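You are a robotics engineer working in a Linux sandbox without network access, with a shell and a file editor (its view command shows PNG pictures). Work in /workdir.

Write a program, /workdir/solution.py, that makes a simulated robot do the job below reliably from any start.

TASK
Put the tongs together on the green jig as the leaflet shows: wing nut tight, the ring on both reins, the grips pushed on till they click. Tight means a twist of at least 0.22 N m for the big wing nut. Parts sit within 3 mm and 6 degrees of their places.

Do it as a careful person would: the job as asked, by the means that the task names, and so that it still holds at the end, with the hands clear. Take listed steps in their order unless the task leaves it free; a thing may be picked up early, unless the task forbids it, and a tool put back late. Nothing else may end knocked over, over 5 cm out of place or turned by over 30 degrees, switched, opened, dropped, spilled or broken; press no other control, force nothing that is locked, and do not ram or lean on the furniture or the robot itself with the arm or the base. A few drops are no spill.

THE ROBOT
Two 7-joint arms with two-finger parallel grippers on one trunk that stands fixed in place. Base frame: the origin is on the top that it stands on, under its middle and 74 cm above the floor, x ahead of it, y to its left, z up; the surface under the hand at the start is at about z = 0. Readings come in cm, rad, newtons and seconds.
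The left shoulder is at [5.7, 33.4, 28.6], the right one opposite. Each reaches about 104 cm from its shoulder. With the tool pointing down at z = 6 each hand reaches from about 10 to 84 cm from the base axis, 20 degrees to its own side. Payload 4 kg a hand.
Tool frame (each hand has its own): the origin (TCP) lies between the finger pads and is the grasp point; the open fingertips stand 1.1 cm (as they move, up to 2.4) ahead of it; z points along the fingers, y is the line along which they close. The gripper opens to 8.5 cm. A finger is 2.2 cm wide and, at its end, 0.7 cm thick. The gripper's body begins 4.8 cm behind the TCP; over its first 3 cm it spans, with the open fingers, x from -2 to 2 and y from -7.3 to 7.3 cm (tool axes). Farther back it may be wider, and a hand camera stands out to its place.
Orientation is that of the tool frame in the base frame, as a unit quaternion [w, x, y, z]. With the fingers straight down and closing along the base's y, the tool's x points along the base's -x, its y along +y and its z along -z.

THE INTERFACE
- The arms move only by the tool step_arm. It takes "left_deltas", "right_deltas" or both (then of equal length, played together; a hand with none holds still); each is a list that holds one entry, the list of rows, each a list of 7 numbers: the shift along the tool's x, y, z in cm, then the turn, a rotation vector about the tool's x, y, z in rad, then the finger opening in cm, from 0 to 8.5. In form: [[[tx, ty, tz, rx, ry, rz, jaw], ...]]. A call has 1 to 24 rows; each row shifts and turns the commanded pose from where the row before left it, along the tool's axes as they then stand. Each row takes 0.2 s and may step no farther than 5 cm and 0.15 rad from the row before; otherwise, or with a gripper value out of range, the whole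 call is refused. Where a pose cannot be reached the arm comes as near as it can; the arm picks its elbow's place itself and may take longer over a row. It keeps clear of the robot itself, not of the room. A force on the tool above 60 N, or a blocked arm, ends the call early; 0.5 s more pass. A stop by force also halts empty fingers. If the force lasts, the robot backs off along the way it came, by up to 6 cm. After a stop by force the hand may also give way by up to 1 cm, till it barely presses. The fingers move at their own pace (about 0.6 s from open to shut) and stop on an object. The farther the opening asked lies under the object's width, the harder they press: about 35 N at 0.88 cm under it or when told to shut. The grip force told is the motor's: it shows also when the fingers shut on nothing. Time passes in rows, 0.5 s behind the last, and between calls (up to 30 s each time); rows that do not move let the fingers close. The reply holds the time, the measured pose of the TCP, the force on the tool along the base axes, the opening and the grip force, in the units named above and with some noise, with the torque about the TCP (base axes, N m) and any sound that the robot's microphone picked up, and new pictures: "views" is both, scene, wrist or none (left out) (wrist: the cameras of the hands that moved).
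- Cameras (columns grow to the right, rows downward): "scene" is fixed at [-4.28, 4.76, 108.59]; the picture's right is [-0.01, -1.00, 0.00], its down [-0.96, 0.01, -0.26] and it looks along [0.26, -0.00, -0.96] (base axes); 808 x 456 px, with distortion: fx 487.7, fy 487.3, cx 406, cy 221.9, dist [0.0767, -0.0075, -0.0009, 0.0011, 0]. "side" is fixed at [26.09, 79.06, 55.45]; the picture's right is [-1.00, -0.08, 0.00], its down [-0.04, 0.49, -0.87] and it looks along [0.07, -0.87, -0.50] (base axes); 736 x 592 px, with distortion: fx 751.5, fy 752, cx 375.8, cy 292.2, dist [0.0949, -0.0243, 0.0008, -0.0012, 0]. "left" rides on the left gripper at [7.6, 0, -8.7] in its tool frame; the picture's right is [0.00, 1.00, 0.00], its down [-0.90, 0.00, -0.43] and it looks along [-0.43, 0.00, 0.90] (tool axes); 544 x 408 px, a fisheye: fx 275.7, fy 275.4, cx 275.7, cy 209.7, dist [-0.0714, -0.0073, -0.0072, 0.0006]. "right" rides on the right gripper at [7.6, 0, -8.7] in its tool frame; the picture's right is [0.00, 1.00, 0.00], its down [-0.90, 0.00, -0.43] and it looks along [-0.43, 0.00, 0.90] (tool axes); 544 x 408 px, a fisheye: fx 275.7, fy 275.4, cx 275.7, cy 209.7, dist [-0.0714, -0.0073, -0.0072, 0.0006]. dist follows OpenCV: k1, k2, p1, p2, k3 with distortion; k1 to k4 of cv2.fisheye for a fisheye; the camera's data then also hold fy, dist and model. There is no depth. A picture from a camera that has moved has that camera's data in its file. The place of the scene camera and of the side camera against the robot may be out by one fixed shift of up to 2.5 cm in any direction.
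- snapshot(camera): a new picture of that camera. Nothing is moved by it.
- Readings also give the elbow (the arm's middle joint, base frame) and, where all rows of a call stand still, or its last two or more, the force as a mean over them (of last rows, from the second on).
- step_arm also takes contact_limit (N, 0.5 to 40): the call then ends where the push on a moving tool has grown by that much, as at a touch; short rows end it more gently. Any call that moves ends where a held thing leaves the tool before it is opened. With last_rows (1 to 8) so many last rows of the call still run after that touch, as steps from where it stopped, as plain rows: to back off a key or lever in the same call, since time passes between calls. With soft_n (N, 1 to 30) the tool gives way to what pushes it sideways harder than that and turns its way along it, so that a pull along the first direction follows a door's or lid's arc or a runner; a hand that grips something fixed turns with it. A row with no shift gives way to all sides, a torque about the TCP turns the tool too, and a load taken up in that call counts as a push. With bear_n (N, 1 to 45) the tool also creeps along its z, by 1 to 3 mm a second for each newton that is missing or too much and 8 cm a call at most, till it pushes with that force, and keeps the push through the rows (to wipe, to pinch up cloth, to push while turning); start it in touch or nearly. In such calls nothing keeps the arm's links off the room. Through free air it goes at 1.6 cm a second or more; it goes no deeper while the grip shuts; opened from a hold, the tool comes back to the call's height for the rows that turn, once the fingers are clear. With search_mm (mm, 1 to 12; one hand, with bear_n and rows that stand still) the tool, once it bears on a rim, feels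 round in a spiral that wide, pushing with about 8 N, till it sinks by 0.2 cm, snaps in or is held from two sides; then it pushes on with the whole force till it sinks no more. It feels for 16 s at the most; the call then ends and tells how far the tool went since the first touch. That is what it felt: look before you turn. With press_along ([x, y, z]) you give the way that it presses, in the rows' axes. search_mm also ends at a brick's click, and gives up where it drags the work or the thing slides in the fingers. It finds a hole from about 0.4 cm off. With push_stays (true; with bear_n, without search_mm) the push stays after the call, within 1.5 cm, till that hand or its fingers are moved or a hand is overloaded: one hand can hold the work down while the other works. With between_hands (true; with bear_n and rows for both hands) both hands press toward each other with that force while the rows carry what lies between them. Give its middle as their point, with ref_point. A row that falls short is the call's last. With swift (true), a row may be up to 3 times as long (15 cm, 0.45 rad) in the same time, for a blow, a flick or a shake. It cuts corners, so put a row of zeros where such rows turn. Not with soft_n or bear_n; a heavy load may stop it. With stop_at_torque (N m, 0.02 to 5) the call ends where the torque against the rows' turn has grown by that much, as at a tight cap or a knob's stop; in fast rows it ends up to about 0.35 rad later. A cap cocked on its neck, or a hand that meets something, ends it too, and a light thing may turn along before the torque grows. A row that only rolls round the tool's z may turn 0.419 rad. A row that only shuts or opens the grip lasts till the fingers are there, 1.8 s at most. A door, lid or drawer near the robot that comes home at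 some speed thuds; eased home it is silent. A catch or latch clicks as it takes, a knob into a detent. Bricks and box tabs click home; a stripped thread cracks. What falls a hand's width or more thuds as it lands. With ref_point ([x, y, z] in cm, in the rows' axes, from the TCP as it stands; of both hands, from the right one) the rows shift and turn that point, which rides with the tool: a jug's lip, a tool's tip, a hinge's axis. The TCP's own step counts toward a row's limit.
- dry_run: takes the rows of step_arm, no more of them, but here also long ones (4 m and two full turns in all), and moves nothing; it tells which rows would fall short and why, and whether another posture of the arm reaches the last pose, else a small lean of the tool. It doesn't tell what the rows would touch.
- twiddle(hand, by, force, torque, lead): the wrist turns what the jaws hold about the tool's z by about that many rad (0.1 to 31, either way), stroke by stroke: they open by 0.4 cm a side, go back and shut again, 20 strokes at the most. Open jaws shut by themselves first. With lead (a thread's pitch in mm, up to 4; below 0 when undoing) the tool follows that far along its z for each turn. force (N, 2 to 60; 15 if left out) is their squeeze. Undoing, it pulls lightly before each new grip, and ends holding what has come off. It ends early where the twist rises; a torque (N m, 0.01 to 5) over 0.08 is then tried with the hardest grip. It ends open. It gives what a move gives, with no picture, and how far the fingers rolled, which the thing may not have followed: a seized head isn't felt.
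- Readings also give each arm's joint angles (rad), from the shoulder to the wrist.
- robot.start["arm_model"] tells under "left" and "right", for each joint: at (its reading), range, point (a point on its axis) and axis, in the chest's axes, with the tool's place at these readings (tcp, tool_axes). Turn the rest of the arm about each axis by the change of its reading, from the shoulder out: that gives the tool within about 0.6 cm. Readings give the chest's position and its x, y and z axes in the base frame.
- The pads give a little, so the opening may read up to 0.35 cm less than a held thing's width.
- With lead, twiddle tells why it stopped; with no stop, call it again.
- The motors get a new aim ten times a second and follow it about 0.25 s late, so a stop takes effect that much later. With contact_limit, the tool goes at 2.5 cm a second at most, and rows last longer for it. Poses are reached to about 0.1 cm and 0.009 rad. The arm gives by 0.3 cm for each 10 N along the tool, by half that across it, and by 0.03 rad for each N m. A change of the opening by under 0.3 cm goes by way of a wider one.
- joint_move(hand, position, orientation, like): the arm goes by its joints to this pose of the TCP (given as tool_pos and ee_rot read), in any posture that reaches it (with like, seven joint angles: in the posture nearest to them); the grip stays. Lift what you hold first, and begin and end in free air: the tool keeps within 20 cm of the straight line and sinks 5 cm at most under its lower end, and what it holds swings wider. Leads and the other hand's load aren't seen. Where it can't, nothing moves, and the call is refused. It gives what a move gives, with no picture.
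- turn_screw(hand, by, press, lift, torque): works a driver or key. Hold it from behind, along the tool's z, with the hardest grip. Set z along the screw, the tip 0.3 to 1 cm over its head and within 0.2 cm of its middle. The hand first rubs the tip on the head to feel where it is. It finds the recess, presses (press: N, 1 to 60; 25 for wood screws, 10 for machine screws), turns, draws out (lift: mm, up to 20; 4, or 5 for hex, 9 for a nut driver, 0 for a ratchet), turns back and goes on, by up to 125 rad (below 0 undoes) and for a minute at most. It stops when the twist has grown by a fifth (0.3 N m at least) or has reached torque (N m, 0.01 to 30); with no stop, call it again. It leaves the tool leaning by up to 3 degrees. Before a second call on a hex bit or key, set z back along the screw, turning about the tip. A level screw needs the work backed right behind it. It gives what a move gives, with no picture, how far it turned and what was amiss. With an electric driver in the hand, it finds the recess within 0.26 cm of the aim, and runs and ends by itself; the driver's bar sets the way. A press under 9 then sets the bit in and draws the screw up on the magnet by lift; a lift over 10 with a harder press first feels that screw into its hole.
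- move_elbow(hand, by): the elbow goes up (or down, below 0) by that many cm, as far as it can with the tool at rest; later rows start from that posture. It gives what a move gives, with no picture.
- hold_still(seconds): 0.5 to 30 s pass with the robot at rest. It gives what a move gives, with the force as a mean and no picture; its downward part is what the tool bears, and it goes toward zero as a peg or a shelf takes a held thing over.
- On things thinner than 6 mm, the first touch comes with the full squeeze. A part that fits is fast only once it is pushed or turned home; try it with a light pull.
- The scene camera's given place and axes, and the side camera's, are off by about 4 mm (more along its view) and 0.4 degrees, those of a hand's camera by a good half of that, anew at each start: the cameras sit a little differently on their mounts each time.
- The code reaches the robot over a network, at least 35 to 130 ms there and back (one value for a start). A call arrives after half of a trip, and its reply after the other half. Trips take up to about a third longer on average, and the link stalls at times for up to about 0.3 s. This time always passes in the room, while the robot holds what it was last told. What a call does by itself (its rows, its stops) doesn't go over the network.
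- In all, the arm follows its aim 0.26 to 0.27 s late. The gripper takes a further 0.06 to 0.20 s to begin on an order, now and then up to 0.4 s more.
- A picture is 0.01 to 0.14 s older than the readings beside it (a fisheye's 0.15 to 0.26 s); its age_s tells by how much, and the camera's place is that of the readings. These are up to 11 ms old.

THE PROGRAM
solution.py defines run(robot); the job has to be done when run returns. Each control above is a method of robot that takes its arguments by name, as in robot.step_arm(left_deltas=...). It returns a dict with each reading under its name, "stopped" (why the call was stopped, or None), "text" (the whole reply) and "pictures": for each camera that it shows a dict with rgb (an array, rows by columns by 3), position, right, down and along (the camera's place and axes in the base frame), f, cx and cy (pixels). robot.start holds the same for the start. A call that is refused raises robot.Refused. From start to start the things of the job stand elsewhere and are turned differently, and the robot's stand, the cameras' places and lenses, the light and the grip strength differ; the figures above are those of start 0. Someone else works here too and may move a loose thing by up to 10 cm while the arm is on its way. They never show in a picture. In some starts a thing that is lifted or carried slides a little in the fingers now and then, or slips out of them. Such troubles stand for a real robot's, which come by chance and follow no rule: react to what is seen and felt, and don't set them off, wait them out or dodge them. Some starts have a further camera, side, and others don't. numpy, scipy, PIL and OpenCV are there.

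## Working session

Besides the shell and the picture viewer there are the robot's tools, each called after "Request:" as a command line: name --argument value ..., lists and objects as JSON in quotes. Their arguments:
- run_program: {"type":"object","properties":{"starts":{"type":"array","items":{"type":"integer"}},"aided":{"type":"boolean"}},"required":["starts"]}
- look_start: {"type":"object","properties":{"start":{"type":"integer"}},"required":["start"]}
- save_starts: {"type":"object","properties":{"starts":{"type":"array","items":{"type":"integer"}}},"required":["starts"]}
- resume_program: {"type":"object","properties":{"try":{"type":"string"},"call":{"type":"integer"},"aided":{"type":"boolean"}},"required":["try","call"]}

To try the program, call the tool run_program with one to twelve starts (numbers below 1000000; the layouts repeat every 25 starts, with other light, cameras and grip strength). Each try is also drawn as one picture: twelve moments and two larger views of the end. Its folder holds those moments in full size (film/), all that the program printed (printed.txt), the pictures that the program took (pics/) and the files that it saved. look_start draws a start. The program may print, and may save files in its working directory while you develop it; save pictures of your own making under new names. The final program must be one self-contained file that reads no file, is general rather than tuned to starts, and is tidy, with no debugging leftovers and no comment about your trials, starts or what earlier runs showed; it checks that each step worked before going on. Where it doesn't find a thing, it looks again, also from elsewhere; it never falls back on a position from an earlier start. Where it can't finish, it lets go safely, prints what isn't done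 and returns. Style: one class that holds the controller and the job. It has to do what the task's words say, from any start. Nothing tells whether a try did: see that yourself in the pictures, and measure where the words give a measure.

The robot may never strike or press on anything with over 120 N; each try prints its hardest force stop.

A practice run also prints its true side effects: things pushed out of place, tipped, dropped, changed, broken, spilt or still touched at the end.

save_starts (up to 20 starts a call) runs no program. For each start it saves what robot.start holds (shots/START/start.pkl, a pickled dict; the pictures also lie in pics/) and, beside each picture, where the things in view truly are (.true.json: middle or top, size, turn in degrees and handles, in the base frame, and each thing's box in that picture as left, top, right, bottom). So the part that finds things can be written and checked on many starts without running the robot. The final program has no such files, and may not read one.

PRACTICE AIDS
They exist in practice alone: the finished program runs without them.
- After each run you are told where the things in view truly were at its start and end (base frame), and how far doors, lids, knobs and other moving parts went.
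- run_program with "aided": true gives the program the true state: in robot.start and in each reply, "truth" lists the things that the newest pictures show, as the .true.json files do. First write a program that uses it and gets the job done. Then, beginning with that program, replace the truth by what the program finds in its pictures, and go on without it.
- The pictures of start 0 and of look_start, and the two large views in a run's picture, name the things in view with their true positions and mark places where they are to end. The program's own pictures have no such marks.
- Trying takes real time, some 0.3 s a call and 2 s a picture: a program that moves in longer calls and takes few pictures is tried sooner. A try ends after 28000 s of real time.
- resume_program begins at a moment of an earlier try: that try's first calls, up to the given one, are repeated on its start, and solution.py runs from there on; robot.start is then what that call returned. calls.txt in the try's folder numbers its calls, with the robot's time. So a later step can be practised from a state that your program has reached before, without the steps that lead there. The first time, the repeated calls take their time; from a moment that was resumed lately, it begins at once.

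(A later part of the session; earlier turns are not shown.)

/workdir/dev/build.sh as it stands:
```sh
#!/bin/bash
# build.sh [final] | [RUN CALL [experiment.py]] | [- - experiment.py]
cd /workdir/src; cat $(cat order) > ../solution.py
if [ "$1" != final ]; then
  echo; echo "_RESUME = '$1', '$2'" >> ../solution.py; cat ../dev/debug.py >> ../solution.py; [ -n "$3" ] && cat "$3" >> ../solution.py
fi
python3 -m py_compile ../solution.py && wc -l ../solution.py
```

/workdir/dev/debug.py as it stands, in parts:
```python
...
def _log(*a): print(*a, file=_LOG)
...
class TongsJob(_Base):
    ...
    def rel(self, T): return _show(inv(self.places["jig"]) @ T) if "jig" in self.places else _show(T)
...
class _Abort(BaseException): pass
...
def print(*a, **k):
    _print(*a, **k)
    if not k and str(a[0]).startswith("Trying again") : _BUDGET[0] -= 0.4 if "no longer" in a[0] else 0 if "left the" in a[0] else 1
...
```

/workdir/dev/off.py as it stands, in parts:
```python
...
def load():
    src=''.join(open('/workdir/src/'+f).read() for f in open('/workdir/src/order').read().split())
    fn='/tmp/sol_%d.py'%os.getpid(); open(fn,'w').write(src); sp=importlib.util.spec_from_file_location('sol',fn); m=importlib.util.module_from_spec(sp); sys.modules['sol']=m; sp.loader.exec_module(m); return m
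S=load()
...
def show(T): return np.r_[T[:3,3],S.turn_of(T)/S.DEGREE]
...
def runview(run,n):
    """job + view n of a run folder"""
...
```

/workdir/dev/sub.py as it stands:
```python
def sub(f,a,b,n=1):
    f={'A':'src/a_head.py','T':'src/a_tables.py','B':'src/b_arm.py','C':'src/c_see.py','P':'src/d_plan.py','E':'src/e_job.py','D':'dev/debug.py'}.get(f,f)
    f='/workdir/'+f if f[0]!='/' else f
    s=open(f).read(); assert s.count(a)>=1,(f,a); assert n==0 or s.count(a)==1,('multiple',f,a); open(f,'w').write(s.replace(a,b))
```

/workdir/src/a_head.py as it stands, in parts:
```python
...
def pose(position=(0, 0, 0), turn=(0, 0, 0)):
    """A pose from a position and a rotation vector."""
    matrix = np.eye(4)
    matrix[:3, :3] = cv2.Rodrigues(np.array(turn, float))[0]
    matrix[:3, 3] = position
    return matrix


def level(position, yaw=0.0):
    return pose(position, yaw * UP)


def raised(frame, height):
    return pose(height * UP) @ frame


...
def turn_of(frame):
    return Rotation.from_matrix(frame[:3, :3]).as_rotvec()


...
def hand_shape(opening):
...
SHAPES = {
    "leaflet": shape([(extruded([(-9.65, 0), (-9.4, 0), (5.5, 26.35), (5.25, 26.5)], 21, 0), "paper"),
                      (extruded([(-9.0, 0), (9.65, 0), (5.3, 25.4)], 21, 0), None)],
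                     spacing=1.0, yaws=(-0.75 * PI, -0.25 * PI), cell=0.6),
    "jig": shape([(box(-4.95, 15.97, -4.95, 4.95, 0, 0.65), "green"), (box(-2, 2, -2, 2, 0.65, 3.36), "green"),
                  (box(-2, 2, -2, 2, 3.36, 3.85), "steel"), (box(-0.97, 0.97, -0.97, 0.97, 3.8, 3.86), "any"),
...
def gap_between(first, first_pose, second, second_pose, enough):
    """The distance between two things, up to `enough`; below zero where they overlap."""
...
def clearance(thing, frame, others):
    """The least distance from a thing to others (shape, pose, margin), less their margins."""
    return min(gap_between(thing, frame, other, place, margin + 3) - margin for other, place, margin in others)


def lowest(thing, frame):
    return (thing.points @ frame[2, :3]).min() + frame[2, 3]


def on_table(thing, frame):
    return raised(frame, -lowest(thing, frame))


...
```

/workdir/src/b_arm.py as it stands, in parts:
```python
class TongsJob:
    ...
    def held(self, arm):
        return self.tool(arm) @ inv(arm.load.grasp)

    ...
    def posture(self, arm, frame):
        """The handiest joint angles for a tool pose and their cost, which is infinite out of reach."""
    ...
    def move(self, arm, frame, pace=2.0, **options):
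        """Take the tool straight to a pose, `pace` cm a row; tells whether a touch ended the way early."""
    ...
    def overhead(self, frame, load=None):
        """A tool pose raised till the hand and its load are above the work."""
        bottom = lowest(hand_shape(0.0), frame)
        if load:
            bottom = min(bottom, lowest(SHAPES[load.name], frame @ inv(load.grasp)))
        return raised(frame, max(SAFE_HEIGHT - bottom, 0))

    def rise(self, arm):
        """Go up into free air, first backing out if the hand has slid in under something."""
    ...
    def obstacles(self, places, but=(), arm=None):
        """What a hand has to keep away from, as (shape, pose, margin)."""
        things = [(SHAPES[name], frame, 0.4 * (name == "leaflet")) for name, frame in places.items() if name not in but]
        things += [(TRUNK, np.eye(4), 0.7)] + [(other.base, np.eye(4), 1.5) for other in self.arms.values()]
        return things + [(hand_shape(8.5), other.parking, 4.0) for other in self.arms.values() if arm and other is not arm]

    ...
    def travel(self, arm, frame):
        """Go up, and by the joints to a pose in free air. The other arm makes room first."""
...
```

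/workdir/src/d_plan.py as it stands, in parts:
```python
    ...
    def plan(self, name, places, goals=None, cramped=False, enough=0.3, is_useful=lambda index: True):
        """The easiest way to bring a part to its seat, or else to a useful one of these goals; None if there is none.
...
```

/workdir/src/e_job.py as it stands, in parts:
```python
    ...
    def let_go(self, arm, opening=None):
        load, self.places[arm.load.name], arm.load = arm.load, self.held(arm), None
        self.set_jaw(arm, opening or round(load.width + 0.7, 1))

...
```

```bash
cd /workdir; export PYTHONPATH=dev:$PYTHONPATH; python3 - <<'EOF'
from sub import sub
sub('E','''        seat = self.places["ring"]
        for _ in range(4):''','''        seat, limit = self.places["ring"], 0.17 if "first grip" in self.mounted else 0.11
        for _ in range(4):''')
sub('E','abs(offset[0]) < 0.11','abs(offset[0]) < limit')
sub('E','self.plan("ring", self.places)):','self.plan("ring", self.places, [seat])):')
EOF
python3 - <<'EOF'
from off import *
for run,n in (('043_start13',68),('043_start51',68),('043_start10',50),('043_start58',50)):
    j,v=runview(run,n)
    seat=j.places['ring']; j.places['ring']=seat@S.pose((0.2,0,-0.15)); p=j.plan('ring',j.places,[seat])
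    print(run,p and (p.cost,p.arm.side,p.load.width,p.load.opening,show(p.load.grasp@S.FLIP)))
EOF
dev/build.sh
```

```text
043_start13 (np.float64(0.09978044975588621), 'right', 6.6, 8.1, array([ 0.  , -0.  ,  1.07,  0.  ,  0.  , -0.  ]))
043_start51 (np.float64(0.0050304929119299015), 'right', 6.6, 8.1, array([ 0.  ,  0.  ,  1.07,  0.  ,  0.  , -0.  ]))
043_start10 (np.float64(0.09737429709266249), 'right', 6.6, 8.1, array([ 0.  ,  0.  ,  1.07,  0.  ,  0.  , -0.  ]))
043_start58 (np.float64(0.25554214692964217), 'right', 6.6, 8.1, array([ 0.  ,  0.  ,  1.07,  0.  ,  0.  , -0.  ]))

1491 ../solution.py
```

Request:
run_program --starts '[25,27,28,29,31,34,35,36,37,38,39,50]' --aided true

```text
start 25: the program ran to its end; ended at 962 s after 312 calls; force stops 0; side effects: none; picture: runs/044_start25/film.png
truly, at the start (base frame, cm): pivot bolt middle [21.8, 18.9, 2.2], turned 43.0 degrees; grooved tong half middle [22.2, -5.1, 2.6], turned -137.0 degrees; brass washer middle [37.5, 28.8, 2.3], turned -124.0 degrees; grooved tong half middle [27.8, -5.1, 2.6], turned 106.0 degrees; steel washer middle [34.2, 23.8, 2.3], turned -124.0 degrees; rein ring middle [45.3, -10.0, 1.0], turned 1.0 degrees; big wing nut middle [12.7, 2.2, 1.1], turned 168.0 degrees; wooden grip middle [34.7, -40.9, 1.1], turned -112.0 degrees; wooden grip middle [52.6, -37.4, 1.1], turned -122.0 degrees; leaflet middle [61.1, -8.6, 13.3], turned -88.0 degrees; tong rest middle [25.0, -3.5, 1.1], turned -90.0 degrees; peg board middle [35.9, 26.3, 1.4], turned -124.0 degrees
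truly, at the end (base frame, cm): pivot bolt middle [39.5, 4.0, 5.5], turned -4.0 degrees; grooved tong half middle [38.9, -4.2, 5.1], turned -46.0 degrees; brass washer middle [39.6, 4.0, 5.0], turned -123.0 degrees; grooved tong half middle [40.1, -4.1, 5.1], turned 135.0 degrees; steel washer middle [39.5, 4.0, 6.2], turned -139.0 degrees; rein ring middle [39.5, -13.1, 4.9], turned 90.0 degrees; big wing nut middle [39.5, 4.0, 7.4], turned -121.0 degrees; wooden grip middle [41.8, -20.0, 5.1], turned -9.0 degrees; wooden grip middle [37.1, -20.1, 5.1], turned -174.0 degrees; peg board middle [35.9, 26.3, 1.4], turned -124.0 degrees
The tongs are put together.

start 27: the program ran to its end; ended at 891 s after 292 calls; force stops 0; side effects: none; picture: runs/044_start27/film.png
truly, at the start (base frame, cm): pivot bolt middle [37.2, 20.6, 2.2], turned 15.0 degrees; grooved tong half middle [16.8, 6.5, 2.6], turned -155.0 degrees; brass washer middle [35.1, 33.2, 2.3], turned -116.0 degrees; grooved tong half middle [22.1, 4.7, 2.6], turned 87.0 degrees; steel washer middle [32.5, 27.8, 2.3], turned -116.0 degrees; rein ring middle [37.7, 13.6, 1.0], turned -170.0 degrees; big wing nut middle [34.9, -22.1, 1.1], turned -93.0 degrees; wooden grip middle [17.1, -38.4, 1.1], turned -60.0 degrees; wooden grip middle [40.1, -34.1, 1.1], turned -76.0 degrees; leaflet middle [62.0, -1.1, 13.3], turned -98.0 degrees; peg board middle [33.8, 30.5, 1.4], turned -116.0 degrees; tong rest middle [20.0, 7.2, 1.1], turned -109.0 degrees
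truly, at the end (base frame, cm): pivot bolt middle [34.5, 4.0, 5.5], turned -4.0 degrees; grooved tong half middle [33.9, -4.2, 5.1], turned -45.0 degrees; brass washer middle [34.5, 4.0, 5.0], turned -118.0 degrees; grooved tong half middle [35.1, -4.2, 5.1], turned 135.0 degrees; steel washer middle [34.5, 4.0, 6.2], turned -117.0 degrees; rein ring middle [34.6, -13.1, 4.9], turned -90.0 degrees; big wing nut middle [34.5, 4.0, 7.4], turned 156.0 degrees; wooden grip middle [32.2, -20.1, 5.1], turned -12.0 degrees; wooden grip middle [36.9, -20.1, 5.1], turned -143.0 degrees; peg board middle [33.8, 30.5, 1.4], turned -116.0 degrees
The tongs are put together.

start 28: the program ran to its end; ended at 960 s after 312 calls; force stops 0; side effects: none; picture: runs/044_start28/film.png
truly, at the start (base frame, cm): pivot bolt middle [43.5, -6.7, 2.2], turned -135.0 degrees; grooved tong half middle [16.3, -5.3, 2.6], turned -115.0 degrees; brass washer middle [24.8, 26.4, 2.3], turned -56.0 degrees; grooved tong half middle [21.5, -3.2, 2.6], turned 128.0 degrees; steel washer middle [28.2, 21.4, 2.3], turned -56.0 degrees; rein ring middle [30.8, 34.8, 1.0], turned -91.0 degrees; big wing nut middle [35.5, -16.3, 1.1], turned 53.0 degrees; wooden grip middle [28.6, -37.9, 1.1], turned -118.0 degrees; wooden grip middle [28.4, -25.8, 1.1], turned -88.0 degrees; leaflet middle [56.5, -1.7, 13.3], turned -90.0 degrees; peg board middle [26.5, 23.9, 1.4], turned -56.0 degrees
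truly, at the end (base frame, cm): pivot bolt middle [34.5, 9.0, 5.5], turned -94.0 degrees; grooved tong half middle [33.9, 0.9, 5.1], turned -45.0 degrees; brass washer middle [34.5, 9.0, 5.0], turned -55.0 degrees; grooved tong half middle [35.0, 0.9, 5.1], turned 134.0 degrees; steel washer middle [34.5, 9.0, 6.2], turned -60.0 degrees; rein ring middle [34.5, -8.0, 4.9], turned -90.0 degrees; big wing nut middle [34.5, 9.0, 7.4], turned -33.0 degrees; wooden grip middle [32.1, -15.0, 5.1], turned -178.0 degrees; wooden grip middle [36.7, -15.1, 5.1], turned -177.0 degrees; peg board middle [26.6, 23.8, 1.4], turned -56.0 degrees
The tongs are put together.

start 29: the program ran to its end; ended at 1017 s after 333 calls; force stops 0; side effects: none; picture: runs/044_start29/film.png
truly, at the start (base frame, cm): pivot bolt middle [25.7, 31.7, 2.2], turned -155.0 degrees; grooved tong half middle [19.0, -12.8, 2.6], turned -128.0 degrees; brass washer middle [34.5, 21.5, 2.3], turned -120.0 degrees; grooved tong half middle [24.5, -11.9, 2.6], turned 115.0 degrees; steel washer middle [31.5, 16.3, 2.3], turned -120.0 degrees; rein ring middle [16.6, 12.8, 1.0], turned 109.0 degrees; big wing nut middle [34.3, -27.4, 1.1], turned -148.0 degrees; wooden grip middle [20.2, -46.0, 1.1], turned -115.0 degrees; wooden grip middle [36.8, -46.5, 1.1], turned -96.0 degrees; leaflet middle [62.3, -8.5, 13.3], turned -105.0 degrees; peg board middle [33.0, 18.9, 1.4], turned -120.0 degrees; tong rest middle [21.5, -10.7, 1.1], turned -81.0 degrees
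truly, at the end (base frame, cm): pivot bolt middle [34.5, -1.0, 5.5], turned 176.0 degrees; grooved tong half middle [33.9, -9.2, 5.1], turned -45.0 degrees; brass washer middle [34.5, -1.0, 5.0], turned -121.0 degrees; grooved tong half middle [35.1, -9.2, 5.1], turned 135.0 degrees; steel washer middle [34.5, -1.0, 6.2], turned -121.0 degrees; rein ring middle [34.5, -18.2, 4.9], turned 90.0 degrees; big wing nut middle [34.5, -1.0, 7.4], turned 176.0 degrees; wooden grip middle [32.2, -25.1, 5.1], turned -142.0 degrees; wooden grip middle [36.9, -25.1, 5.1], turned 0.0 degrees; peg board middle [33.0, 18.9, 1.4], turned -120.0 degrees
Trying again: the wing nut is no longer where it was.
Trying again: the first grip has left the fingers.
The tongs are put together.

start 31: the program ran to its end; ended at 830 s after 293 calls; force stops 0; side effects: none; picture: runs/044_start31/film.png
truly, at the start (base frame, cm): pivot bolt middle [42.3, 27.1, 2.2], turned -7.0 degrees; grooved tong half middle [19.7, -11.9, 2.6], turned -149.0 degrees; brass washer middle [23.5, 22.0, 2.3], turned -85.0 degrees; grooved tong half middle [25.2, -12.4, 2.6], turned 89.0 degrees; steel washer middle [24.1, 16.0, 2.3], turned -85.0 degrees; rein ring middle [39.0, 32.0, 1.0], turned -70.0 degrees; big wing nut middle [43.4, -0.1, 1.1], turned -17.0 degrees; wooden grip middle [25.8, -35.6, 1.1], turned -60.0 degrees; wooden grip middle [47.9, -31.8, 1.1], turned -93.0 degrees; leaflet middle [61.9, -7.7, 13.3], turned -92.0 degrees; tong rest middle [22.6, -10.5, 1.1], turned -94.0 degrees; peg board middle [23.8, 19.0, 1.4], turned -85.0 degrees
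truly, at the end (base frame, cm): pivot bolt middle [34.5, 4.0, 5.5], turned -4.0 degrees; grooved tong half middle [33.9, -4.2, 5.1], turned -45.0 degrees; brass washer middle [34.5, 4.0, 5.0], turned -90.0 degrees; grooved tong half middle [35.1, -4.2, 5.1], turned 134.0 degrees; steel washer middle [34.5, 4.0, 6.2], turned -90.0 degrees; rein ring middle [34.5, -13.0, 4.9], turned -90.0 degrees; big wing nut middle [34.5, 4.0, 7.4], turned -59.0 degrees; wooden grip middle [36.8, -20.1, 5.1], turned -42.0 degrees; wooden grip middle [32.1, -20.1, 5.1], turned -4.0 degrees; peg board middle [23.7, 19.0, 1.4], turned -86.0 degrees; tong rest middle [22.6, -10.5, 1.1], turned -94.0 degrees
The tongs are put together.

start 34: the program ran to its end; ended at 1679 s after 439 calls; force stops 0; side effects: none; picture: runs/044_start34/film.png
truly, at the start (base frame, cm): pivot bolt middle [44.7, 6.8, 2.2], turned 1.0 degrees; grooved tong half middle [12.9, 1.7, 2.6], turned -128.0 degrees; brass washer middle [37.4, 33.1, 2.3], turned -58.0 degrees; grooved tong half middle [18.4, 2.5, 2.6], turned 114.0 degrees; steel washer middle [40.6, 27.9, 2.3], turned -58.0 degrees; rein ring middle [28.7, 17.4, 1.0], turned -33.0 degrees; big wing nut middle [44.2, -11.9, 1.1], turned 45.0 degrees; wooden grip middle [24.3, -36.6, 1.1], turned -120.0 degrees; wooden grip middle [38.2, -29.2, 1.1], turned -82.0 degrees; peg board middle [39.0, 30.5, 1.4], turned -58.0 degrees; leaflet middle [60.9, -1.3, 13.3], turned -88.0 degrees
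truly, at the end (base frame, cm): pivot bolt middle [34.5, 4.0, 5.5], turned -4.0 degrees; grooved tong half middle [33.9, -4.2, 5.1], turned -46.0 degrees; brass washer middle [34.5, 3.9, 5.0], turned -45.0 degrees; grooved tong half middle [35.0, -4.2, 5.1], turned 132.0 degrees; steel washer middle [34.5, 4.0, 6.2], turned -61.0 degrees; rein ring middle [34.5, -13.2, 4.9], turned -90.0 degrees; big wing nut middle [34.5, 4.0, 7.4], turned -20.0 degrees; wooden grip middle [36.8, -20.1, 5.1], turned -139.0 degrees; wooden grip middle [32.1, -20.1, 5.1], turned -177.0 degrees; peg board middle [39.0, 30.5, 1.4], turned -58.0 degrees
Trying again: the ring is no longer where it was.
Trying again: the ring has left the fingers.
Trying again: the ring has left the fingers.
Trying again: the fingers do not hold the ring as planned.
Trying again: the fingers do not hold the ring as planned.
Trying again: the ring has left the fingers.
The tongs are put together.

start 35: the program ran to its end; ended at 1074 s after 348 calls; force stops 0; side effects: none; picture: runs/044_start35/film.png
truly, at the start (base frame, cm): pivot bolt middle [52.9, 30.9, 2.2], turned 120.0 degrees; grooved tong half middle [24.2, 1.9, 2.6], turned -143.0 degrees; brass washer middle [42.6, 28.1, 2.3], turned -117.0 degrees; grooved tong half middle [29.7, 1.3, 2.6], turned 99.0 degrees; steel washer middle [39.9, 22.8, 2.3], turned -117.0 degrees; rein ring middle [32.4, 24.1, 1.0], turned 161.0 degrees; big wing nut middle [20.9, -21.6, 1.1], turned -109.0 degrees; wooden grip middle [32.7, -23.4, 1.1], turned -102.0 degrees; wooden grip middle [45.3, -28.8, 1.1], turned -122.0 degrees; peg board middle [41.3, 25.4, 1.4], turned -117.0 degrees; leaflet middle [68.2, 6.5, 13.3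], turned -97.0 degrees; tong rest middle [27.1, 3.3, 1.1], turned -96.0 degrees
truly, at the end (base frame, cm): pivot bolt middle [39.5, 9.0, 5.5], turned -94.0 degrees; grooved tong half middle [38.9, 0.8, 5.1], turned -45.0 degrees; brass washer middle [39.5, 9.0, 5.0], turned -115.0 degrees; grooved tong half middle [40.1, 0.8, 5.1], turned 134.0 degrees; steel washer middle [39.4, 9.0, 6.2], turned -118.0 degrees; rein ring middle [39.6, -8.1, 4.9], turned 90.0 degrees; big wing nut middle [39.5, 9.0, 7.4], turned -61.0 degrees; wooden grip middle [41.9, -15.1, 5.1], turned -163.0 degrees; wooden grip middle [37.2, -15.1, 5.1], turned -177.0 degrees; peg board middle [41.3, 25.4, 1.4], turned -117.0 degrees
Trying again: the bolt has left the fingers.
Trying again: the ring has left the fingers.
The tongs are put together.

start 36: the program ran to its end; ended at 856 s after 293 calls; force stops 0; side effects: none; picture: runs/044_start36/film.png
truly, at the start (base frame, cm): pivot bolt middle [13.1, 13.9, 2.2], turned 87.0 degrees; grooved tong half middle [23.0, 9.5, 2.6], turned -127.0 degrees; brass washer middle [40.1, 31.2, 2.3], turned -51.0 degrees; grooved tong half middle [28.6, 10.4, 2.6], turned 115.0 degrees; steel washer middle [43.8, 26.6, 2.3], turned -51.0 degrees; rein ring middle [22.5, 36.9, 1.0], turned -89.0 degrees; big wing nut middle [21.5, -13.7, 1.1], turned 129.0 degrees; wooden grip middle [32.2, -32.8, 1.1], turned -118.0 degrees; wooden grip middle [40.2, -32.8, 1.1], turned -109.0 degrees; leaflet middle [62.0, -6.8, 13.3], turned -83.0 degrees; peg board middle [41.9, 28.9, 1.4], turned -51.0 degrees; tong rest middle [25.5, 11.5, 1.1], turned -80.0 degrees
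truly, at the end (base frame, cm): pivot bolt middle [39.5, 14.0, 5.5], turned 86.0 degrees; grooved tong half middle [38.9, 5.8, 5.1], turned -45.0 degrees; brass washer middle [39.6, 14.0, 5.0], turned -43.0 degrees; grooved tong half middle [40.1, 5.8, 5.1], turned 135.0 degrees; steel washer middle [39.5, 14.0, 6.2], turned -46.0 degrees; rein ring middle [39.5, -3.1, 4.9], turned -90.0 degrees; big wing nut middle [39.5, 14.0, 7.4], turned 149.0 degrees; wooden grip middle [37.2, -10.1, 5.1], turned -145.0 degrees; wooden grip middle [41.9, -10.1, 5.1], turned -174.0 degrees; peg board middle [41.9, 28.9, 1.4], turned -51.0 degrees; tong rest middle [25.5, 11.5, 1.1], turned -80.0 degrees
The tongs are put together.

start 37: the program ran to its end; ended at 1002 s after 332 calls; force stops 0; side effects: none; picture: runs/044_start37/film.png
truly, at the start (base frame, cm): pivot bolt middle [22.0, 24.3, 2.2], turned 159.0 degrees; grooved tong half middle [18.0, -8.2, 2.6], turned -116.0 degrees; brass washer middle [36.4, 36.0, 2.3], turned -92.0 degrees; grooved tong half middle [23.2, -6.2, 2.6], turned 127.0 degrees; steel washer middle [36.2, 30.0, 2.3], turned -92.0 degrees; rein ring middle [15.8, 20.7, 1.0], turned 29.0 degrees; big wing nut middle [22.5, -32.7, 1.1], turned 44.0 degrees; wooden grip middle [30.8, -43.8, 1.1], turned -91.0 degrees; wooden grip middle [45.1, -43.2, 1.1], turned -124.0 degrees; leaflet middle [59.2, 6.4, 13.3], turned -104.0 degrees; peg board middle [36.3, 33.0, 1.4], turned -92.0 degrees; tong rest middle [20.0, -5.7, 1.1], turned -69.0 degrees
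truly, at the end (base frame, cm): pivot bolt middle [39.5, 4.0, 5.5], turned 176.0 degrees; grooved tong half middle [38.9, -4.1, 5.1], turned -42.0 degrees; brass washer middle [39.5, 4.0, 5.0], turned -90.0 degrees; grooved tong half middle [40.1, -4.1, 5.1], turned 138.0 degrees; steel washer middle [39.5, 4.0, 6.2], turned -91.0 degrees; rein ring middle [39.5, -13.1, 4.9], turned 90.0 degrees; big wing nut middle [39.5, 4.0, 7.4], turned 55.0 degrees; wooden grip middle [37.2, -20.0, 5.1], turned -177.0 degrees; wooden grip middle [41.7, -20.0, 5.1], turned 180.0 degrees; peg board middle [36.3, 33.0, 1.4], turned -92.0 degrees
Trying again: the first grip has left the fingers.
The tongs are put together.

start 38: the program ran to its end; ended at 1010 s after 315 calls; force stops 0; side effects: none; picture: runs/044_start38/film.png
truly, at the start (base frame, cm): pivot bolt middle [33.1, 38.2, 2.2], turned 157.0 degrees; grooved tong half middle [15.8, -7.6, 2.6], turned -142.0 degrees; brass washer middle [32.6, 17.2, 2.3], turned -94.0 degrees; grooved tong half middle [21.4, -8.1, 2.6], turned 100.0 degrees; steel washer middle [32.2, 11.2, 2.3], turned -94.0 degrees; rein ring middle [41.0, 7.9, 1.0], turned 12.0 degrees; big wing nut middle [29.3, -39.4, 1.1], turned -81.0 degrees; wooden grip middle [18.9, -35.2, 1.1], turned -127.0 degrees; wooden grip middle [45.2, -47.3, 1.1], turned -69.0 degrees; leaflet middle [62.9, -11.1, 13.3], turned -79.0 degrees; peg board middle [32.4, 14.2, 1.4], turned -94.0 degrees; tong rest middle [18.7, -6.2, 1.1], turned -95.0 degrees
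truly, at the end (base frame, cm): pivot bolt middle [34.5, -1.0, 5.5], turned 176.0 degrees; grooved tong half middle [33.9, -9.2, 5.1], turned -44.0 degrees; brass washer middle [34.5, -1.0, 5.0], turned -90.0 degrees; grooved tong half middle [35.1, -9.1, 5.1], turned 136.0 degrees; steel washer middle [34.5, -1.0, 6.2], turned -90.0 degrees; rein ring middle [34.5, -18.1, 4.9], turned 90.0 degrees; big wing nut middle [34.5, -1.0, 7.4], turned 160.0 degrees; wooden grip middle [36.7, -25.1, 5.1], turned -10.0 degrees; wooden grip middle [32.1, -25.1, 5.1], turned -30.0 degrees; peg board middle [32.4, 14.2, 1.4], turned -94.0 degrees
The tongs are put together.

start 39: the program ran to its end; ended at 1016 s after 329 calls; force stops 0; side effects: none; picture: runs/044_start39/film.png
truly, at the start (base frame, cm): pivot bolt middle [47.5, 28.2, 2.2], turned 151.0 degrees; grooved tong half middle [19.4, -3.0, 2.6], turned -128.0 degrees; brass washer middle [44.1, 14.4, 2.3], turned -68.0 degrees; grooved tong half middle [24.9, -2.1, 2.6], turned 115.0 degrees; steel washer middle [46.4, 8.8, 2.3], turned -68.0 degrees; rein ring middle [40.5, -21.4, 1.0], turned -16.0 degrees; big wing nut middle [38.7, -30.1, 1.1], turned 112.0 degrees; wooden grip middle [23.5, -35.1, 1.1], turned -68.0 degrees; wooden grip middle [37.2, -49.5, 1.1], turned -108.0 degrees; leaflet middle [63.2, -8.3, 13.3], turned -87.0 degrees; peg board middle [45.3, 11.6, 1.4], turned -68.0 degrees; tong rest middle [21.9, -0.9, 1.1], turned -81.0 degrees
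truly, at the end (base frame, cm): pivot bolt middle [39.5, -1.0, 5.5], turned 176.0 degrees; grooved tong half middle [38.8, -9.1, 5.1], turned -46.0 degrees; brass washer middle [39.5, -1.0, 5.0], turned 3.0 degrees; grooved tong half middle [40.0, -9.2, 5.1], turned 132.0 degrees; steel washer middle [39.5, -1.0, 6.2], turned -67.0 degrees; rein ring middle [39.4, -18.1, 4.9], turned -90.0 degrees; big wing nut middle [39.5, -1.0, 7.4], turned -5.0 degrees; wooden grip middle [41.7, -25.1, 5.1], turned -68.0 degrees; wooden grip middle [37.1, -25.0, 5.1], turned -177.0 degrees; peg board middle [45.3, 11.6, 1.4], turned -68.0 degrees
Trying again: the ring has left the fingers.
The tongs are put together.

start 50: the program ran to its end; ended at 973 s after 313 calls; force stops 0; side effects: none; picture: runs/044_start50/film.png
truly, at the start (base frame, cm): pivot bolt middle [21.8, 18.9, 2.2], turned 43.0 degrees; grooved tong half middle [22.2, -5.2, 2.6], turned -137.0 degrees; brass washer middle [37.5, 28.8, 2.3], turned -124.0 degrees; grooved tong half middle [27.8, -5.2, 2.6], turned 106.0 degrees; steel washer middle [34.2, 23.8, 2.3], turned -124.0 degrees; rein ring middle [45.3, -10.0, 1.0], turned 1.0 degrees; big wing nut middle [12.7, 2.2, 1.1], turned 168.0 degrees; wooden grip middle [34.7, -40.9, 1.1], turned -112.0 degrees; wooden grip middle [52.6, -37.4, 1.1], turned -122.0 degrees; peg board middle [35.9, 26.3, 1.4], turned -124.0 degrees; leaflet middle [61.1, -8.6, 13.3], turned -88.0 degrees; tong rest middle [25.0, -3.5, 1.1], turned -90.0 degrees
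truly, at the end (base frame, cm): pivot bolt middle [39.5, 4.0, 5.5], turned -4.0 degrees; grooved tong half middle [38.9, -4.1, 5.1], turned -45.0 degrees; brass washer middle [39.5, 4.0, 5.0], turned -135.0 degrees; grooved tong half middle [40.1, -4.1, 5.1], turned 135.0 degrees; steel washer middle [39.5, 4.0, 6.2], turned -128.0 degrees; rein ring middle [39.5, -13.1, 4.9], turned 90.0 degrees; big wing nut middle [39.5, 4.0, 7.4], turned -120.0 degrees; wooden grip middle [37.1, -20.0, 5.1], turned -153.0 degrees; wooden grip middle [41.8, -20.0, 5.1], turned -95.0 degrees; peg board middle [35.9, 26.3, 1.4], turned -124.0 degrees
The tongs are put together.
```

```bash
cd /workdir; awk '/STEP mount ring/{f=1} /STEP mount first/{f=0} f' runs/044_start34/log.txt | grep -E "STEP|SETB|PICK|HOLD|g[1-9][0-9]? |spot" | sed -e 's/ e \[[^]]*\]//; s/ Tz [-0-9.]*//' | cut -c1-190 | head -70
```

```text
STEP mount ring call 215 t 643 real 1237 cpu 118
  spot v44 ring r2 [-13.41 -5.83 0.97|0.0 0.0 -123.1] q0.80 seen0.79 T[-13.43  -5.82   1.  ] y57 t0
 PICK ring right cost 1.4 open 8.1 out [ 0. -0.]  grasp [0.00 -0.00 1.07|0.0 0.0 0.0] goal [17.10 0.00 5.05|0.0 0.0 180.0]
SETBACK RuntimeError('the ring is no longer where it was')
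STEP mount ring call 223 t 681 real 1273 cpu 121
  spot v46 ring r2 [-14.94 -3.36 0.97|0.0 0.0 167.9] q0.14 seen0.79 T[-16.73   0.38   1.  ] y57 t0
  spot v46 ring r13 [-16.69 0.32 0.97|0.0 0.0 -122.9] q0.77 seen0.79 T[-16.73   0.38   1.  ] y57 t0
  spot v47 ring r2 [-16.68 0.37 0.97|0.0 0.0 -123.1] q0.77 seen0.79 T[-16.73   0.38   1.  ] y57 t0
 PICK ring left cost 1.0 open 8.1 out [ 0. -0.]  grasp [0.00 0.00 1.07|0.0 0.0 0.0] goal [17.10 0.00 5.05|0.0 0.0 180.0]
   #234 l step2  [-16.68 0.32 2.04|0.2 0.1 -123.1] F [ 0.4 -0.2  0. ] w 6.63 g20  
   #235 l step4  [-16.69 0.34 3.54|0.2 0.1 -123.1] F [-0.5 -0.1 -0.7] w 6.63 g21 held [-16.67 0.36 2.47|0.2 0.1 -123.1] 
   #236 l step6  [-16.69 0.30 12.45|0.2 0.1 -123.3] F [ 0.7 -0.7 -0.2] w 6.63 g21 held [-16.67 0.32 11.38|0.2 0.1 -123.3] 
   #237 l step2  [-16.72 0.29 12.37|0.1 -0.1 -123.1] F [ 0.  -0.1 -0.8] w 6.63 g21 held [-16.70 0.31 11.30|0.1 -0.1 -123.1] 
  HOLD v49 ring [0.02 0.00 1.07|180.0 0.0 180.0] SAME q [ 0.65  0.61  0.61  0.22  0.04  0.61  0.61 -0.04  0.01  0.47  0.48  0.02 -0.    0.6   0.61 -0.04 -0.01] T (array([-0.01, -0.01,  0.97]
SETBACK RuntimeError('the ring has left the fingers')
STEP mount ring call 239 t 733 real 1338 cpu 132
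  spot v54 ring r2 [20.90 3.58 0.88|1.7 -19.6 89.6] q0.61 seen0.69 T[ 6.88 11.57  0.7 ] y-11 t90
  spot v54 ring r13 [20.90 3.58 0.88|1.7 -19.6 89.6] q0.61 seen0.69 T[ 6.88 11.57  0.7 ] y-11 t90
  spot v55 ring r2 [23.47 2.31 1.25|2.4 4.9 94.0] q0.21 seen0.89 T[ 6.88 11.57  0.7 ] y-11 t90
  spot v55 ring r13 [7.45 9.94 1.13|-3.1 -14.5 175.4] q0.44 seen0.79 T[ 6.88 11.57  0.7 ] y-11 t90
  spot v56 ring r2 [19.55 3.26 1.07|1.0 -6.1 89.5] q0.26 seen0.83 T[ 6.88 11.57  0.7 ] y-11 t90
  spot v56 ring r13 [7.98 10.98 0.53|0.2 -7.6 177.6] q0.34 seen0.83 T[ 6.88 11.57  0.7 ] y-11 t90
  spot v57 ring  [6.57 11.39 1.06|-2.6 2.3 177.4] q0.69 seen0.92 T[ 6.88 11.57  0.7 ] y-11 t90
  spot v58 ring r2 [6.88 11.52 0.74|97.7 89.2 95.5] q0.87 seen0.90 T[ 6.88 11.57  0.7 ] y-11 t90
  spot v59 ring r2 [6.96 11.54 0.75|128.0 89.1 125.7] q0.81 seen0.83 T[ 6.88 11.57  0.7 ] y-11 t90
 PICK ring right cost 7.3 open 8.1 out [0. 0.]  grasp [-1.44 0.00 0.23|0.0 -60.0 -0.0] goal [17.10 0.00 5.05|0.0 0.0 180.0]
   #266 r step2  [7.03 11.58 2.07|-0.1 30.0 -2.3] F [ 0.1 -0.3  0.7] w 6.61 g21  
   #267 r step4  [7.02 11.58 3.64|0.0 30.0 -2.4] F [-0.6  0.6 -1.6] w 6.61 g21 held [6.79 11.59 2.27|89.0 90.0 86.7] 
   #268 r step6  [7.04 11.53 12.59|-0.0 29.9 -2.4] F [ 0.5  1.1 -0.2] w 6.61 g21 held [6.81 11.54 11.22|-25.1 89.9 -27.5] 
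   #269 r step2  [7.05 11.50 12.55|-0.1 30.0 -2.3] F [ 0.   0.4 -0.6] w 6.61 g21 held [6.82 11.50 11.18|-100.3 89.9 -102.6] 
  HOLD v61 ring [-0.49 -0.00 1.30|180.0 -60.0 180.0] SAME q [0.74] T (array([-0.58, -0.03,  1.34]), 90)
SETBACK RuntimeError('the ring has left the fingers')
STEP mount ring call 271 t 940 real 1613 cpu 206
  spot v66 ring r2 [21.63 1.81 0.70|-169.6 89.7 -104.8] q0.41 seen0.74 T[20.07  2.46  0.7 ] y245 t90
  spot v66 ring r13 [20.16 2.50 0.74|-108.1 88.0 136.9] q0.72 seen0.65 T[20.07  2.46  0.7 ] y245 t90
  spot v67 ring r2 [20.21 2.55 0.80|-120.9 89.9 123.5] q0.69 seen0.73 T[20.07  2.46  0.7 ] y245 t90
  spot v67 ring r13 [20.21 2.55 0.80|-120.9 89.9 123.5] q0.69 seen0.73 T[20.07  2.46  0.7 ] y245 t90
 PICK ring right cost 11.4 open 7.4 out [ 4.83 -1.29] rough grasp [-2.02 -0.31 -1.67|159.7 58.4 -17.5] goal [30.98 11.45 0.70|160.5 90.0 0.0]
   #290 r step2  [20.50 4.24 3.02|0.2 29.9 75.3] F [1.5 0.5 6.3] w 0.01 g12  
SETBACK RuntimeError('the fingers do not hold the ring as planned')
STEP mount ring call 294 t 1077 real 1781 cpu 266
  spot v73 ring r2 [20.41 0.77 0.63|-152.2 82.3 72.1] q0.52 seen0.71 T[21.57 -0.64  0.7 ] y52 t90
  spot v73 ring r13 [21.57 -0.59 0.74|-134.7 88.8 88.8] q0.79 seen0.74 T[21.57 -0.64  0.7 ] y52 t90
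  spot v74 ring r2 [21.55 -0.66 0.59|-19.8 84.7 -156.7] q0.77 seen0.77 T[21.57 -0.64  0.7 ] y52 t90
 PICK ring right cost 11.4 open 3.6 out [ 0. -5.] rough grasp [-1.87 3.38 -1.53|126.4 -30.7 -145.3] goal [30.98 11.45 0.70|136.3 90.0 0.0]
   #313 r step2  [25.21 -1.99 2.63|0.1 -44.9 -179.5] F [-0.7 -0.5  1.7] w 0.0 g11  
SETBACK RuntimeError('the fingers do not hold the ring as planned')
STEP mount ring call 317 t 1201 real 1926 cpu 315
  spot v80 ring r2 [20.54 -0.22 0.91|85.7 83.6 123.1] q0.71 seen0.72 T[20.27 -0.14  0.7 ] y28 t90
  spot v81 ring r2 [20.35 -0.04 0.63|15.9 80.6 55.9] q0.78 seen0.70 T[20.27 -0.14  0.7 ] y28 t90
 PICK ring left cost 13.1 open 3.6 out [-9. -0.] rough grasp [-1.87 -3.48 -1.33|120.7 27.1 -37.4] goal [24.98 11.46 0.70|50.0 90.0 0.0]
   #338 l step2  [21.56 -3.59 2.61|-0.0 45.2 -90.4] F [-0.4  0.   3. ] w 2.03 g21  
   #339 l step1 cont=10 [21.60 -3.64 2.81|-0.2 45.1 -90.5] F [0.3 0.  0.3] w 2.03 g21 held [20.40 -0.12 0.91|94.6 89.8 134.3] 
   #340 l step23 cont=10 [21.49 -12.63 2.75|-0.2 45.1 -90.5] F [-0.2 -0.4 -0.4] w 2.03 g21 held [20.28 -9.11 0.85|94.6 89.8 134.3] 
   #341 l step7  [21.51 -12.55 12.67|-0.0 45.1 -90.4] F [ 0.9 -0.8 -1. ] w 2.03 g21 held [20.31 -9.03 10.77|61.0 89.9 100.6] 
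   #342 l step2  [21.49 -12.56 12.69|-0.2 45.1 -90.5] F [ 0.1 -1.1 -0.7] w 2.03 g21 held [20.28 -9.04 10.79|94.6 89.8 134.3] 
  HOLD v83 ring [1.13 -1.22 3.83|50.0 -45.0 -180.0] SAME q [0.18] T (array([ 1.99, -0.24,  4.68]), 89)
   #343 l join  [-16.03 1.56 30.03|-0.1 -0.1 -89.9] F [-0.3  0.8 -0.1] w 2.03 g21 held [-17.26 2.68 26.20|-130.2 44.9 -90.0] 
   #344 l join  [21.47 10.25 12.66|0.3 45.2 -179.9] F [ 0.1 -0.1  0.8] w 2.02 g21 held [24.98 11.45 10.75|-5.8 89.7 -55.9] 
   #345 l step18 cont=6 [21.44 10.26 4.17|0.4 45.1 -179.9] F [-0.4 -0.1  0.1] w 2.02 g21 held [24.95 11.46 2.26|-25.4 89.7 -75.6] 
   #346 l step2  [21.46 10.24 4.14|0.3 45.0 -179.9] F [-0.7  0.7 -1.1] w 2.02 g21 held [24.96 11.44 2.23|-39.3 89.8 -89.4] 
  HOLD v84 ring [1.13 -1.22 3.83|50.0 -45.0 -180.0] SAME q [0.09] T (array([ 1.82, -0.14,  4.85]), 90)
   #347 l step1  [21.46 10.25 4.15|0.3 45.0 -179.9] F [ 0.1  0.8 -0.5] w 2.02 g21 held [24.96 11.45 2.24|-39.3 89.8 -89.4] 
   #348 l step11 cont=3 [21.53 10.29 2.62|0.3 45.2 -179.9] F [0.7 0.2 0.9] w 2.02 g21 held [25.04 11.49 0.71|-5.8 89.7 -55.9] the force on the tool changed by as much as was asked; the comma
  spot v85 ring r2 [26.44 10.37 0.83|147.1 87.8 58.2] q0.80 seen0.79 T[26.38 10.36  0.7 ] y128 t90
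  spot v86 ring r2 [26.18 10.40 0.10|-5.1 -4.9 93.8] q0.53 seen0.83 T[26.38 10.36  0.7 ] y128 t90
  spot v86 ring r13 [26.18 10.40 0.10|-5.1 -4.9 93.8] q0.53 seen0.83 T[26.38 10.36  0.7 ] y128 t90
 PICK ring right cost 8.3 open 8.1 out [0. 0.]  grasp [-1.62 -0.00 0.33|-0.0 -60.0 -0.0] goal [17.10 0.00 5.05|0.0 0.0 180.0]
   #361 r step2  [26.35 10.12 2.34|0.2 30.0 -88.6] F [ 0.3 -0.3  1.5] w 6.62 g21  
   #362 r step4  [26.39 10.11 3.82|0.2 30.0 -88.6] F [-0.8 -0.4  0. ] w 6.62 g20 held [26.38 10.44 2.18|96.9 89.9 8.2] 
```

```bash
cd /workdir; grep -h -o "SETBACK.*" runs/*/log.txt | sort | uniq -c | sort -rn | cut -c1-150 | head -30; grep -l -E "(half|washer) has left" runs/*/log.txt; for s in 040_start1 039_start5 040_start7 039_start8 043_start58 044_start29 044_start34 044_start35 044_start37 044_start39; do echo $s $(grep -E "PICK|left the fingers" runs/$s/log.txt | awk '/PICK/{printf "%s ", substr($2,1,3)} /SETB/{printf "X "}'); done
```

```text
      9 SETBACK the wing nut is nowhere to be seen
      9 SETBACK RuntimeError('the right hand has no free way')
      7 SETBACK RuntimeError('the wing nut has left the fingers')
      7 SETBACK RuntimeError('the ring is no longer where it was')
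      6 SETBACK RuntimeError('the ring has left the fingers')
      6 SETBACK RuntimeError('the brass washer is nowhere to be seen')
      5 SETBACK RuntimeError('there is no way to take the brass washer')
      5 SETBACK RuntimeError('there is no way to take the bolt')
      5 SETBACK RuntimeError('the ring does not get to its place')
      4 SETBACK RuntimeError('the wing nut cannot be made out')
      4 SETBACK RuntimeError('the bolt is no longer where it was')
      3 SETBACK the brass washer is no longer where it was
      3 SETBACK RuntimeError('the wing nut is no longer where it was')
      3 SETBACK RuntimeError('the first grip has left the fingers')
      3 SETBACK RuntimeError('the bolt has left the fingers')
      2 SETBACK in recover RuntimeError('the wing nut has left the fingers')
      2 SETBACK RuntimeError('there is no way to take the wing nut')
      2 SETBACK RuntimeError('the second grip has left the fingers')
      2 SETBACK RuntimeError('the ring cannot be made out')
      2 SETBACK RuntimeError('the left hand has no free way')
      2 SETBACK RuntimeError('the fingers do not hold the ring as planned')
      2 SETBACK RuntimeError('the brass washer is no longer where it was')
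      2 SETBACK RuntimeError('the bolt does not sit in its place')
      1 SETBACK", e); self.recover()
      1 SETBACK the wing nut has left the fingers
      1 SETBACK the second grip is no longer where it was
      1 SETBACK the ring is no longer where it was
      1 SETBACK the ring has left the fingers
      1 SETBACK the right hand did not get where it was sent (stopped in row 6 (right hand): the held thing left the tool; the commanded pose is now t
      1 SETBACK the first grip has left the fingers
runs/036_start1/log.txt
040_start1 win bol low bra upp ste win rin X rin fir sec
039_start5 bol X bol bol low bra upp ste win X win win X win win win X win rin fir sec
040_start7 win bol X bol bol low bra upp ste win rin fir sec X sec
039_start8 bol low bra upp ste win X win X win rin rin fir sec
043_start58 bol low bra upp ste win rin rin rin fir X fir sec X sec
044_start29 win bol low bra upp ste win rin rin fir X fir sec
044_start34 bol low bra upp ste win rin rin X rin X rin rin rin rin X rin fir sec
044_start35 bol X bol bol low bra upp ste win rin X rin fir sec
044_start37 win bol low bra upp ste win rin fir X fir sec
044_start39 rin bol low bra upp ste win rin X rin fir sec
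```

```bash
cd /workdir; grep -E -B6 "(half|washer) has left" runs/036_start1/log.txt | cut -c1-220 | head -20; tail -5 runs/036_start1/solution.py | cut -c1-200
```

```text
   #82 l step5  [-32.07 -2.88 12.45|0.2 -0.0 -179.5] e [ 0.02 -0.01  0.07] F [-0.6  0.2  0. ] Tz 0.02 w 2.79 g44 held [-32.10 -2.93 10.44|0.0 0.0 90.4] 
   #83 l step2  [-32.07 -2.87 12.44|0.2 -0.0 -179.4] e [ 0.03 -0.01  0.06] F [-0.9 -0.3 -0.3] Tz -0.01 w 2.79 g44 held [-32.10 -2.92 10.43|0.0 -0.0 90.4] 
  HOLD v28 brass washer [-0.03 0.05 2.01|180.0 0.2 -89.9] SAME q [0.73 0.76] first [0.01 0.04 -0.05|7.5 -0.0 -0.1] T (array([-0.09,  0.02,  1.84]), 2)
   #84 l join  [0.08 -0.02 12.37|0.0 -0.1 89.9] e [ 0.01 -0.03 -0.01] F [0.4 0.3 0.1] Tz -0.04 w 2.79 g44 held [0.04 0.01 10.36|0.1 -0.2 -0.2] 
   #86 l step2  [-30.14 -1.51 12.56|-0.0 0.2 173.8] e [ 0.01 -0.02  0.  ] F [ 0.7  0.2 -0.5] Tz 0.0 w 3.25 g0  
   #86 l join  [-30.14 -1.51 12.56|-0.0 0.2 173.8] e [ 1.25 -1.93  0.18] F [ 0.7  0.2 -0.5] Tz 0.0 w 3.25 g0  
SETBACK the brass washer has left the fingers
                    try:
                        for a, tool in islice(self.viewpoints(name), 1):
                            self.travel(a, tool); self.set_jaw(a, 8.5)
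                            if not self.track(self.look(a), name, True): gone.add(name); _log("GONE", name, "v%d" % self.n)
                    except RuntimeError: gone.add(name)
```

```bash
cd /workdir; cat > dev/mislay.py <<'EOF'
# practice only: lay a part down gently somewhere along its way, forget where, and let the recovery find it
_B2=TongsJob
_NAMES=["lower half","brass washer","upper half","steel washer"]; _LAST="steel washer"
class TongsJob(_B2):
    laid=frozenset()
    def keep_at_hand(self,name):
        if name in _NAMES: super().keep_at_hand(name)
    def mount(self,name):
        super().mount(name)
        if name==_LAST: _log("DONE"); raise _Abort()
    def insert(self,arm,seat):
        name=arm.load.name
        if name not in _NAMES or name in self.laid: return super().insert(arm,seat)
        self.laid=self.laid|{name}
        rng=np.random.default_rng(int(abs(self.places["jig"][0,3]*1e5))+len(self.laid)); here=self.held(arm); thing=SHAPES[name]
        things=self.obstacles(self.places,arm=arm)
        for _ in range(400):
            t=rng.uniform(0.1,1.0); xy=here[:2,3]*(1-t)+seat[:2,3]*t+rng.normal(0,3,2)
            T=level((*xy,0),rng.normal(0,0.3))@pose((0,0,here[2,3]),turn_of(here))
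            while lowest(thing,T)>0.05 and clearance(thing,T,things)>0.05: T=raised(T,-0.1)
            tool=T@arm.load.grasp
            if self.posture(arm,tool).cost<np.inf and self.posture(arm,self.overhead(tool,arm.load)).cost<np.inf and min(clearance(hand_shape(round(arm.load.width+0.7,1)),raised(tool,h),things) for h in (0,2,4,6))>0.2 and norm((T-seat)[:2,3])>3 and gap_between(thing,T,SHAPES["bolt"],self.places["bolt"],2)>0.7: break
        self.travel(arm,self.overhead(tool,arm.load))
        self.move(arm,raised(tool,-0.3),pace=0.3,contact_limit=2)
        self.let_go(arm); self.rise(arm)
        _log("LAID",name,self.rel(self.places[name]))
        self.places[name]=on_table(thing,pose((*rng.normal(0,2.5,2),0))@self.places[name]); self.places[name]=raised(self.places[name],4.5)
        raise RuntimeError(f"the {name} has left the fingers (laid down)")
_BUDGET=[3.5]
EOF
dev/build.sh - - /workdir/dev/mislay.py
```

```text
1520 ../solution.py
```

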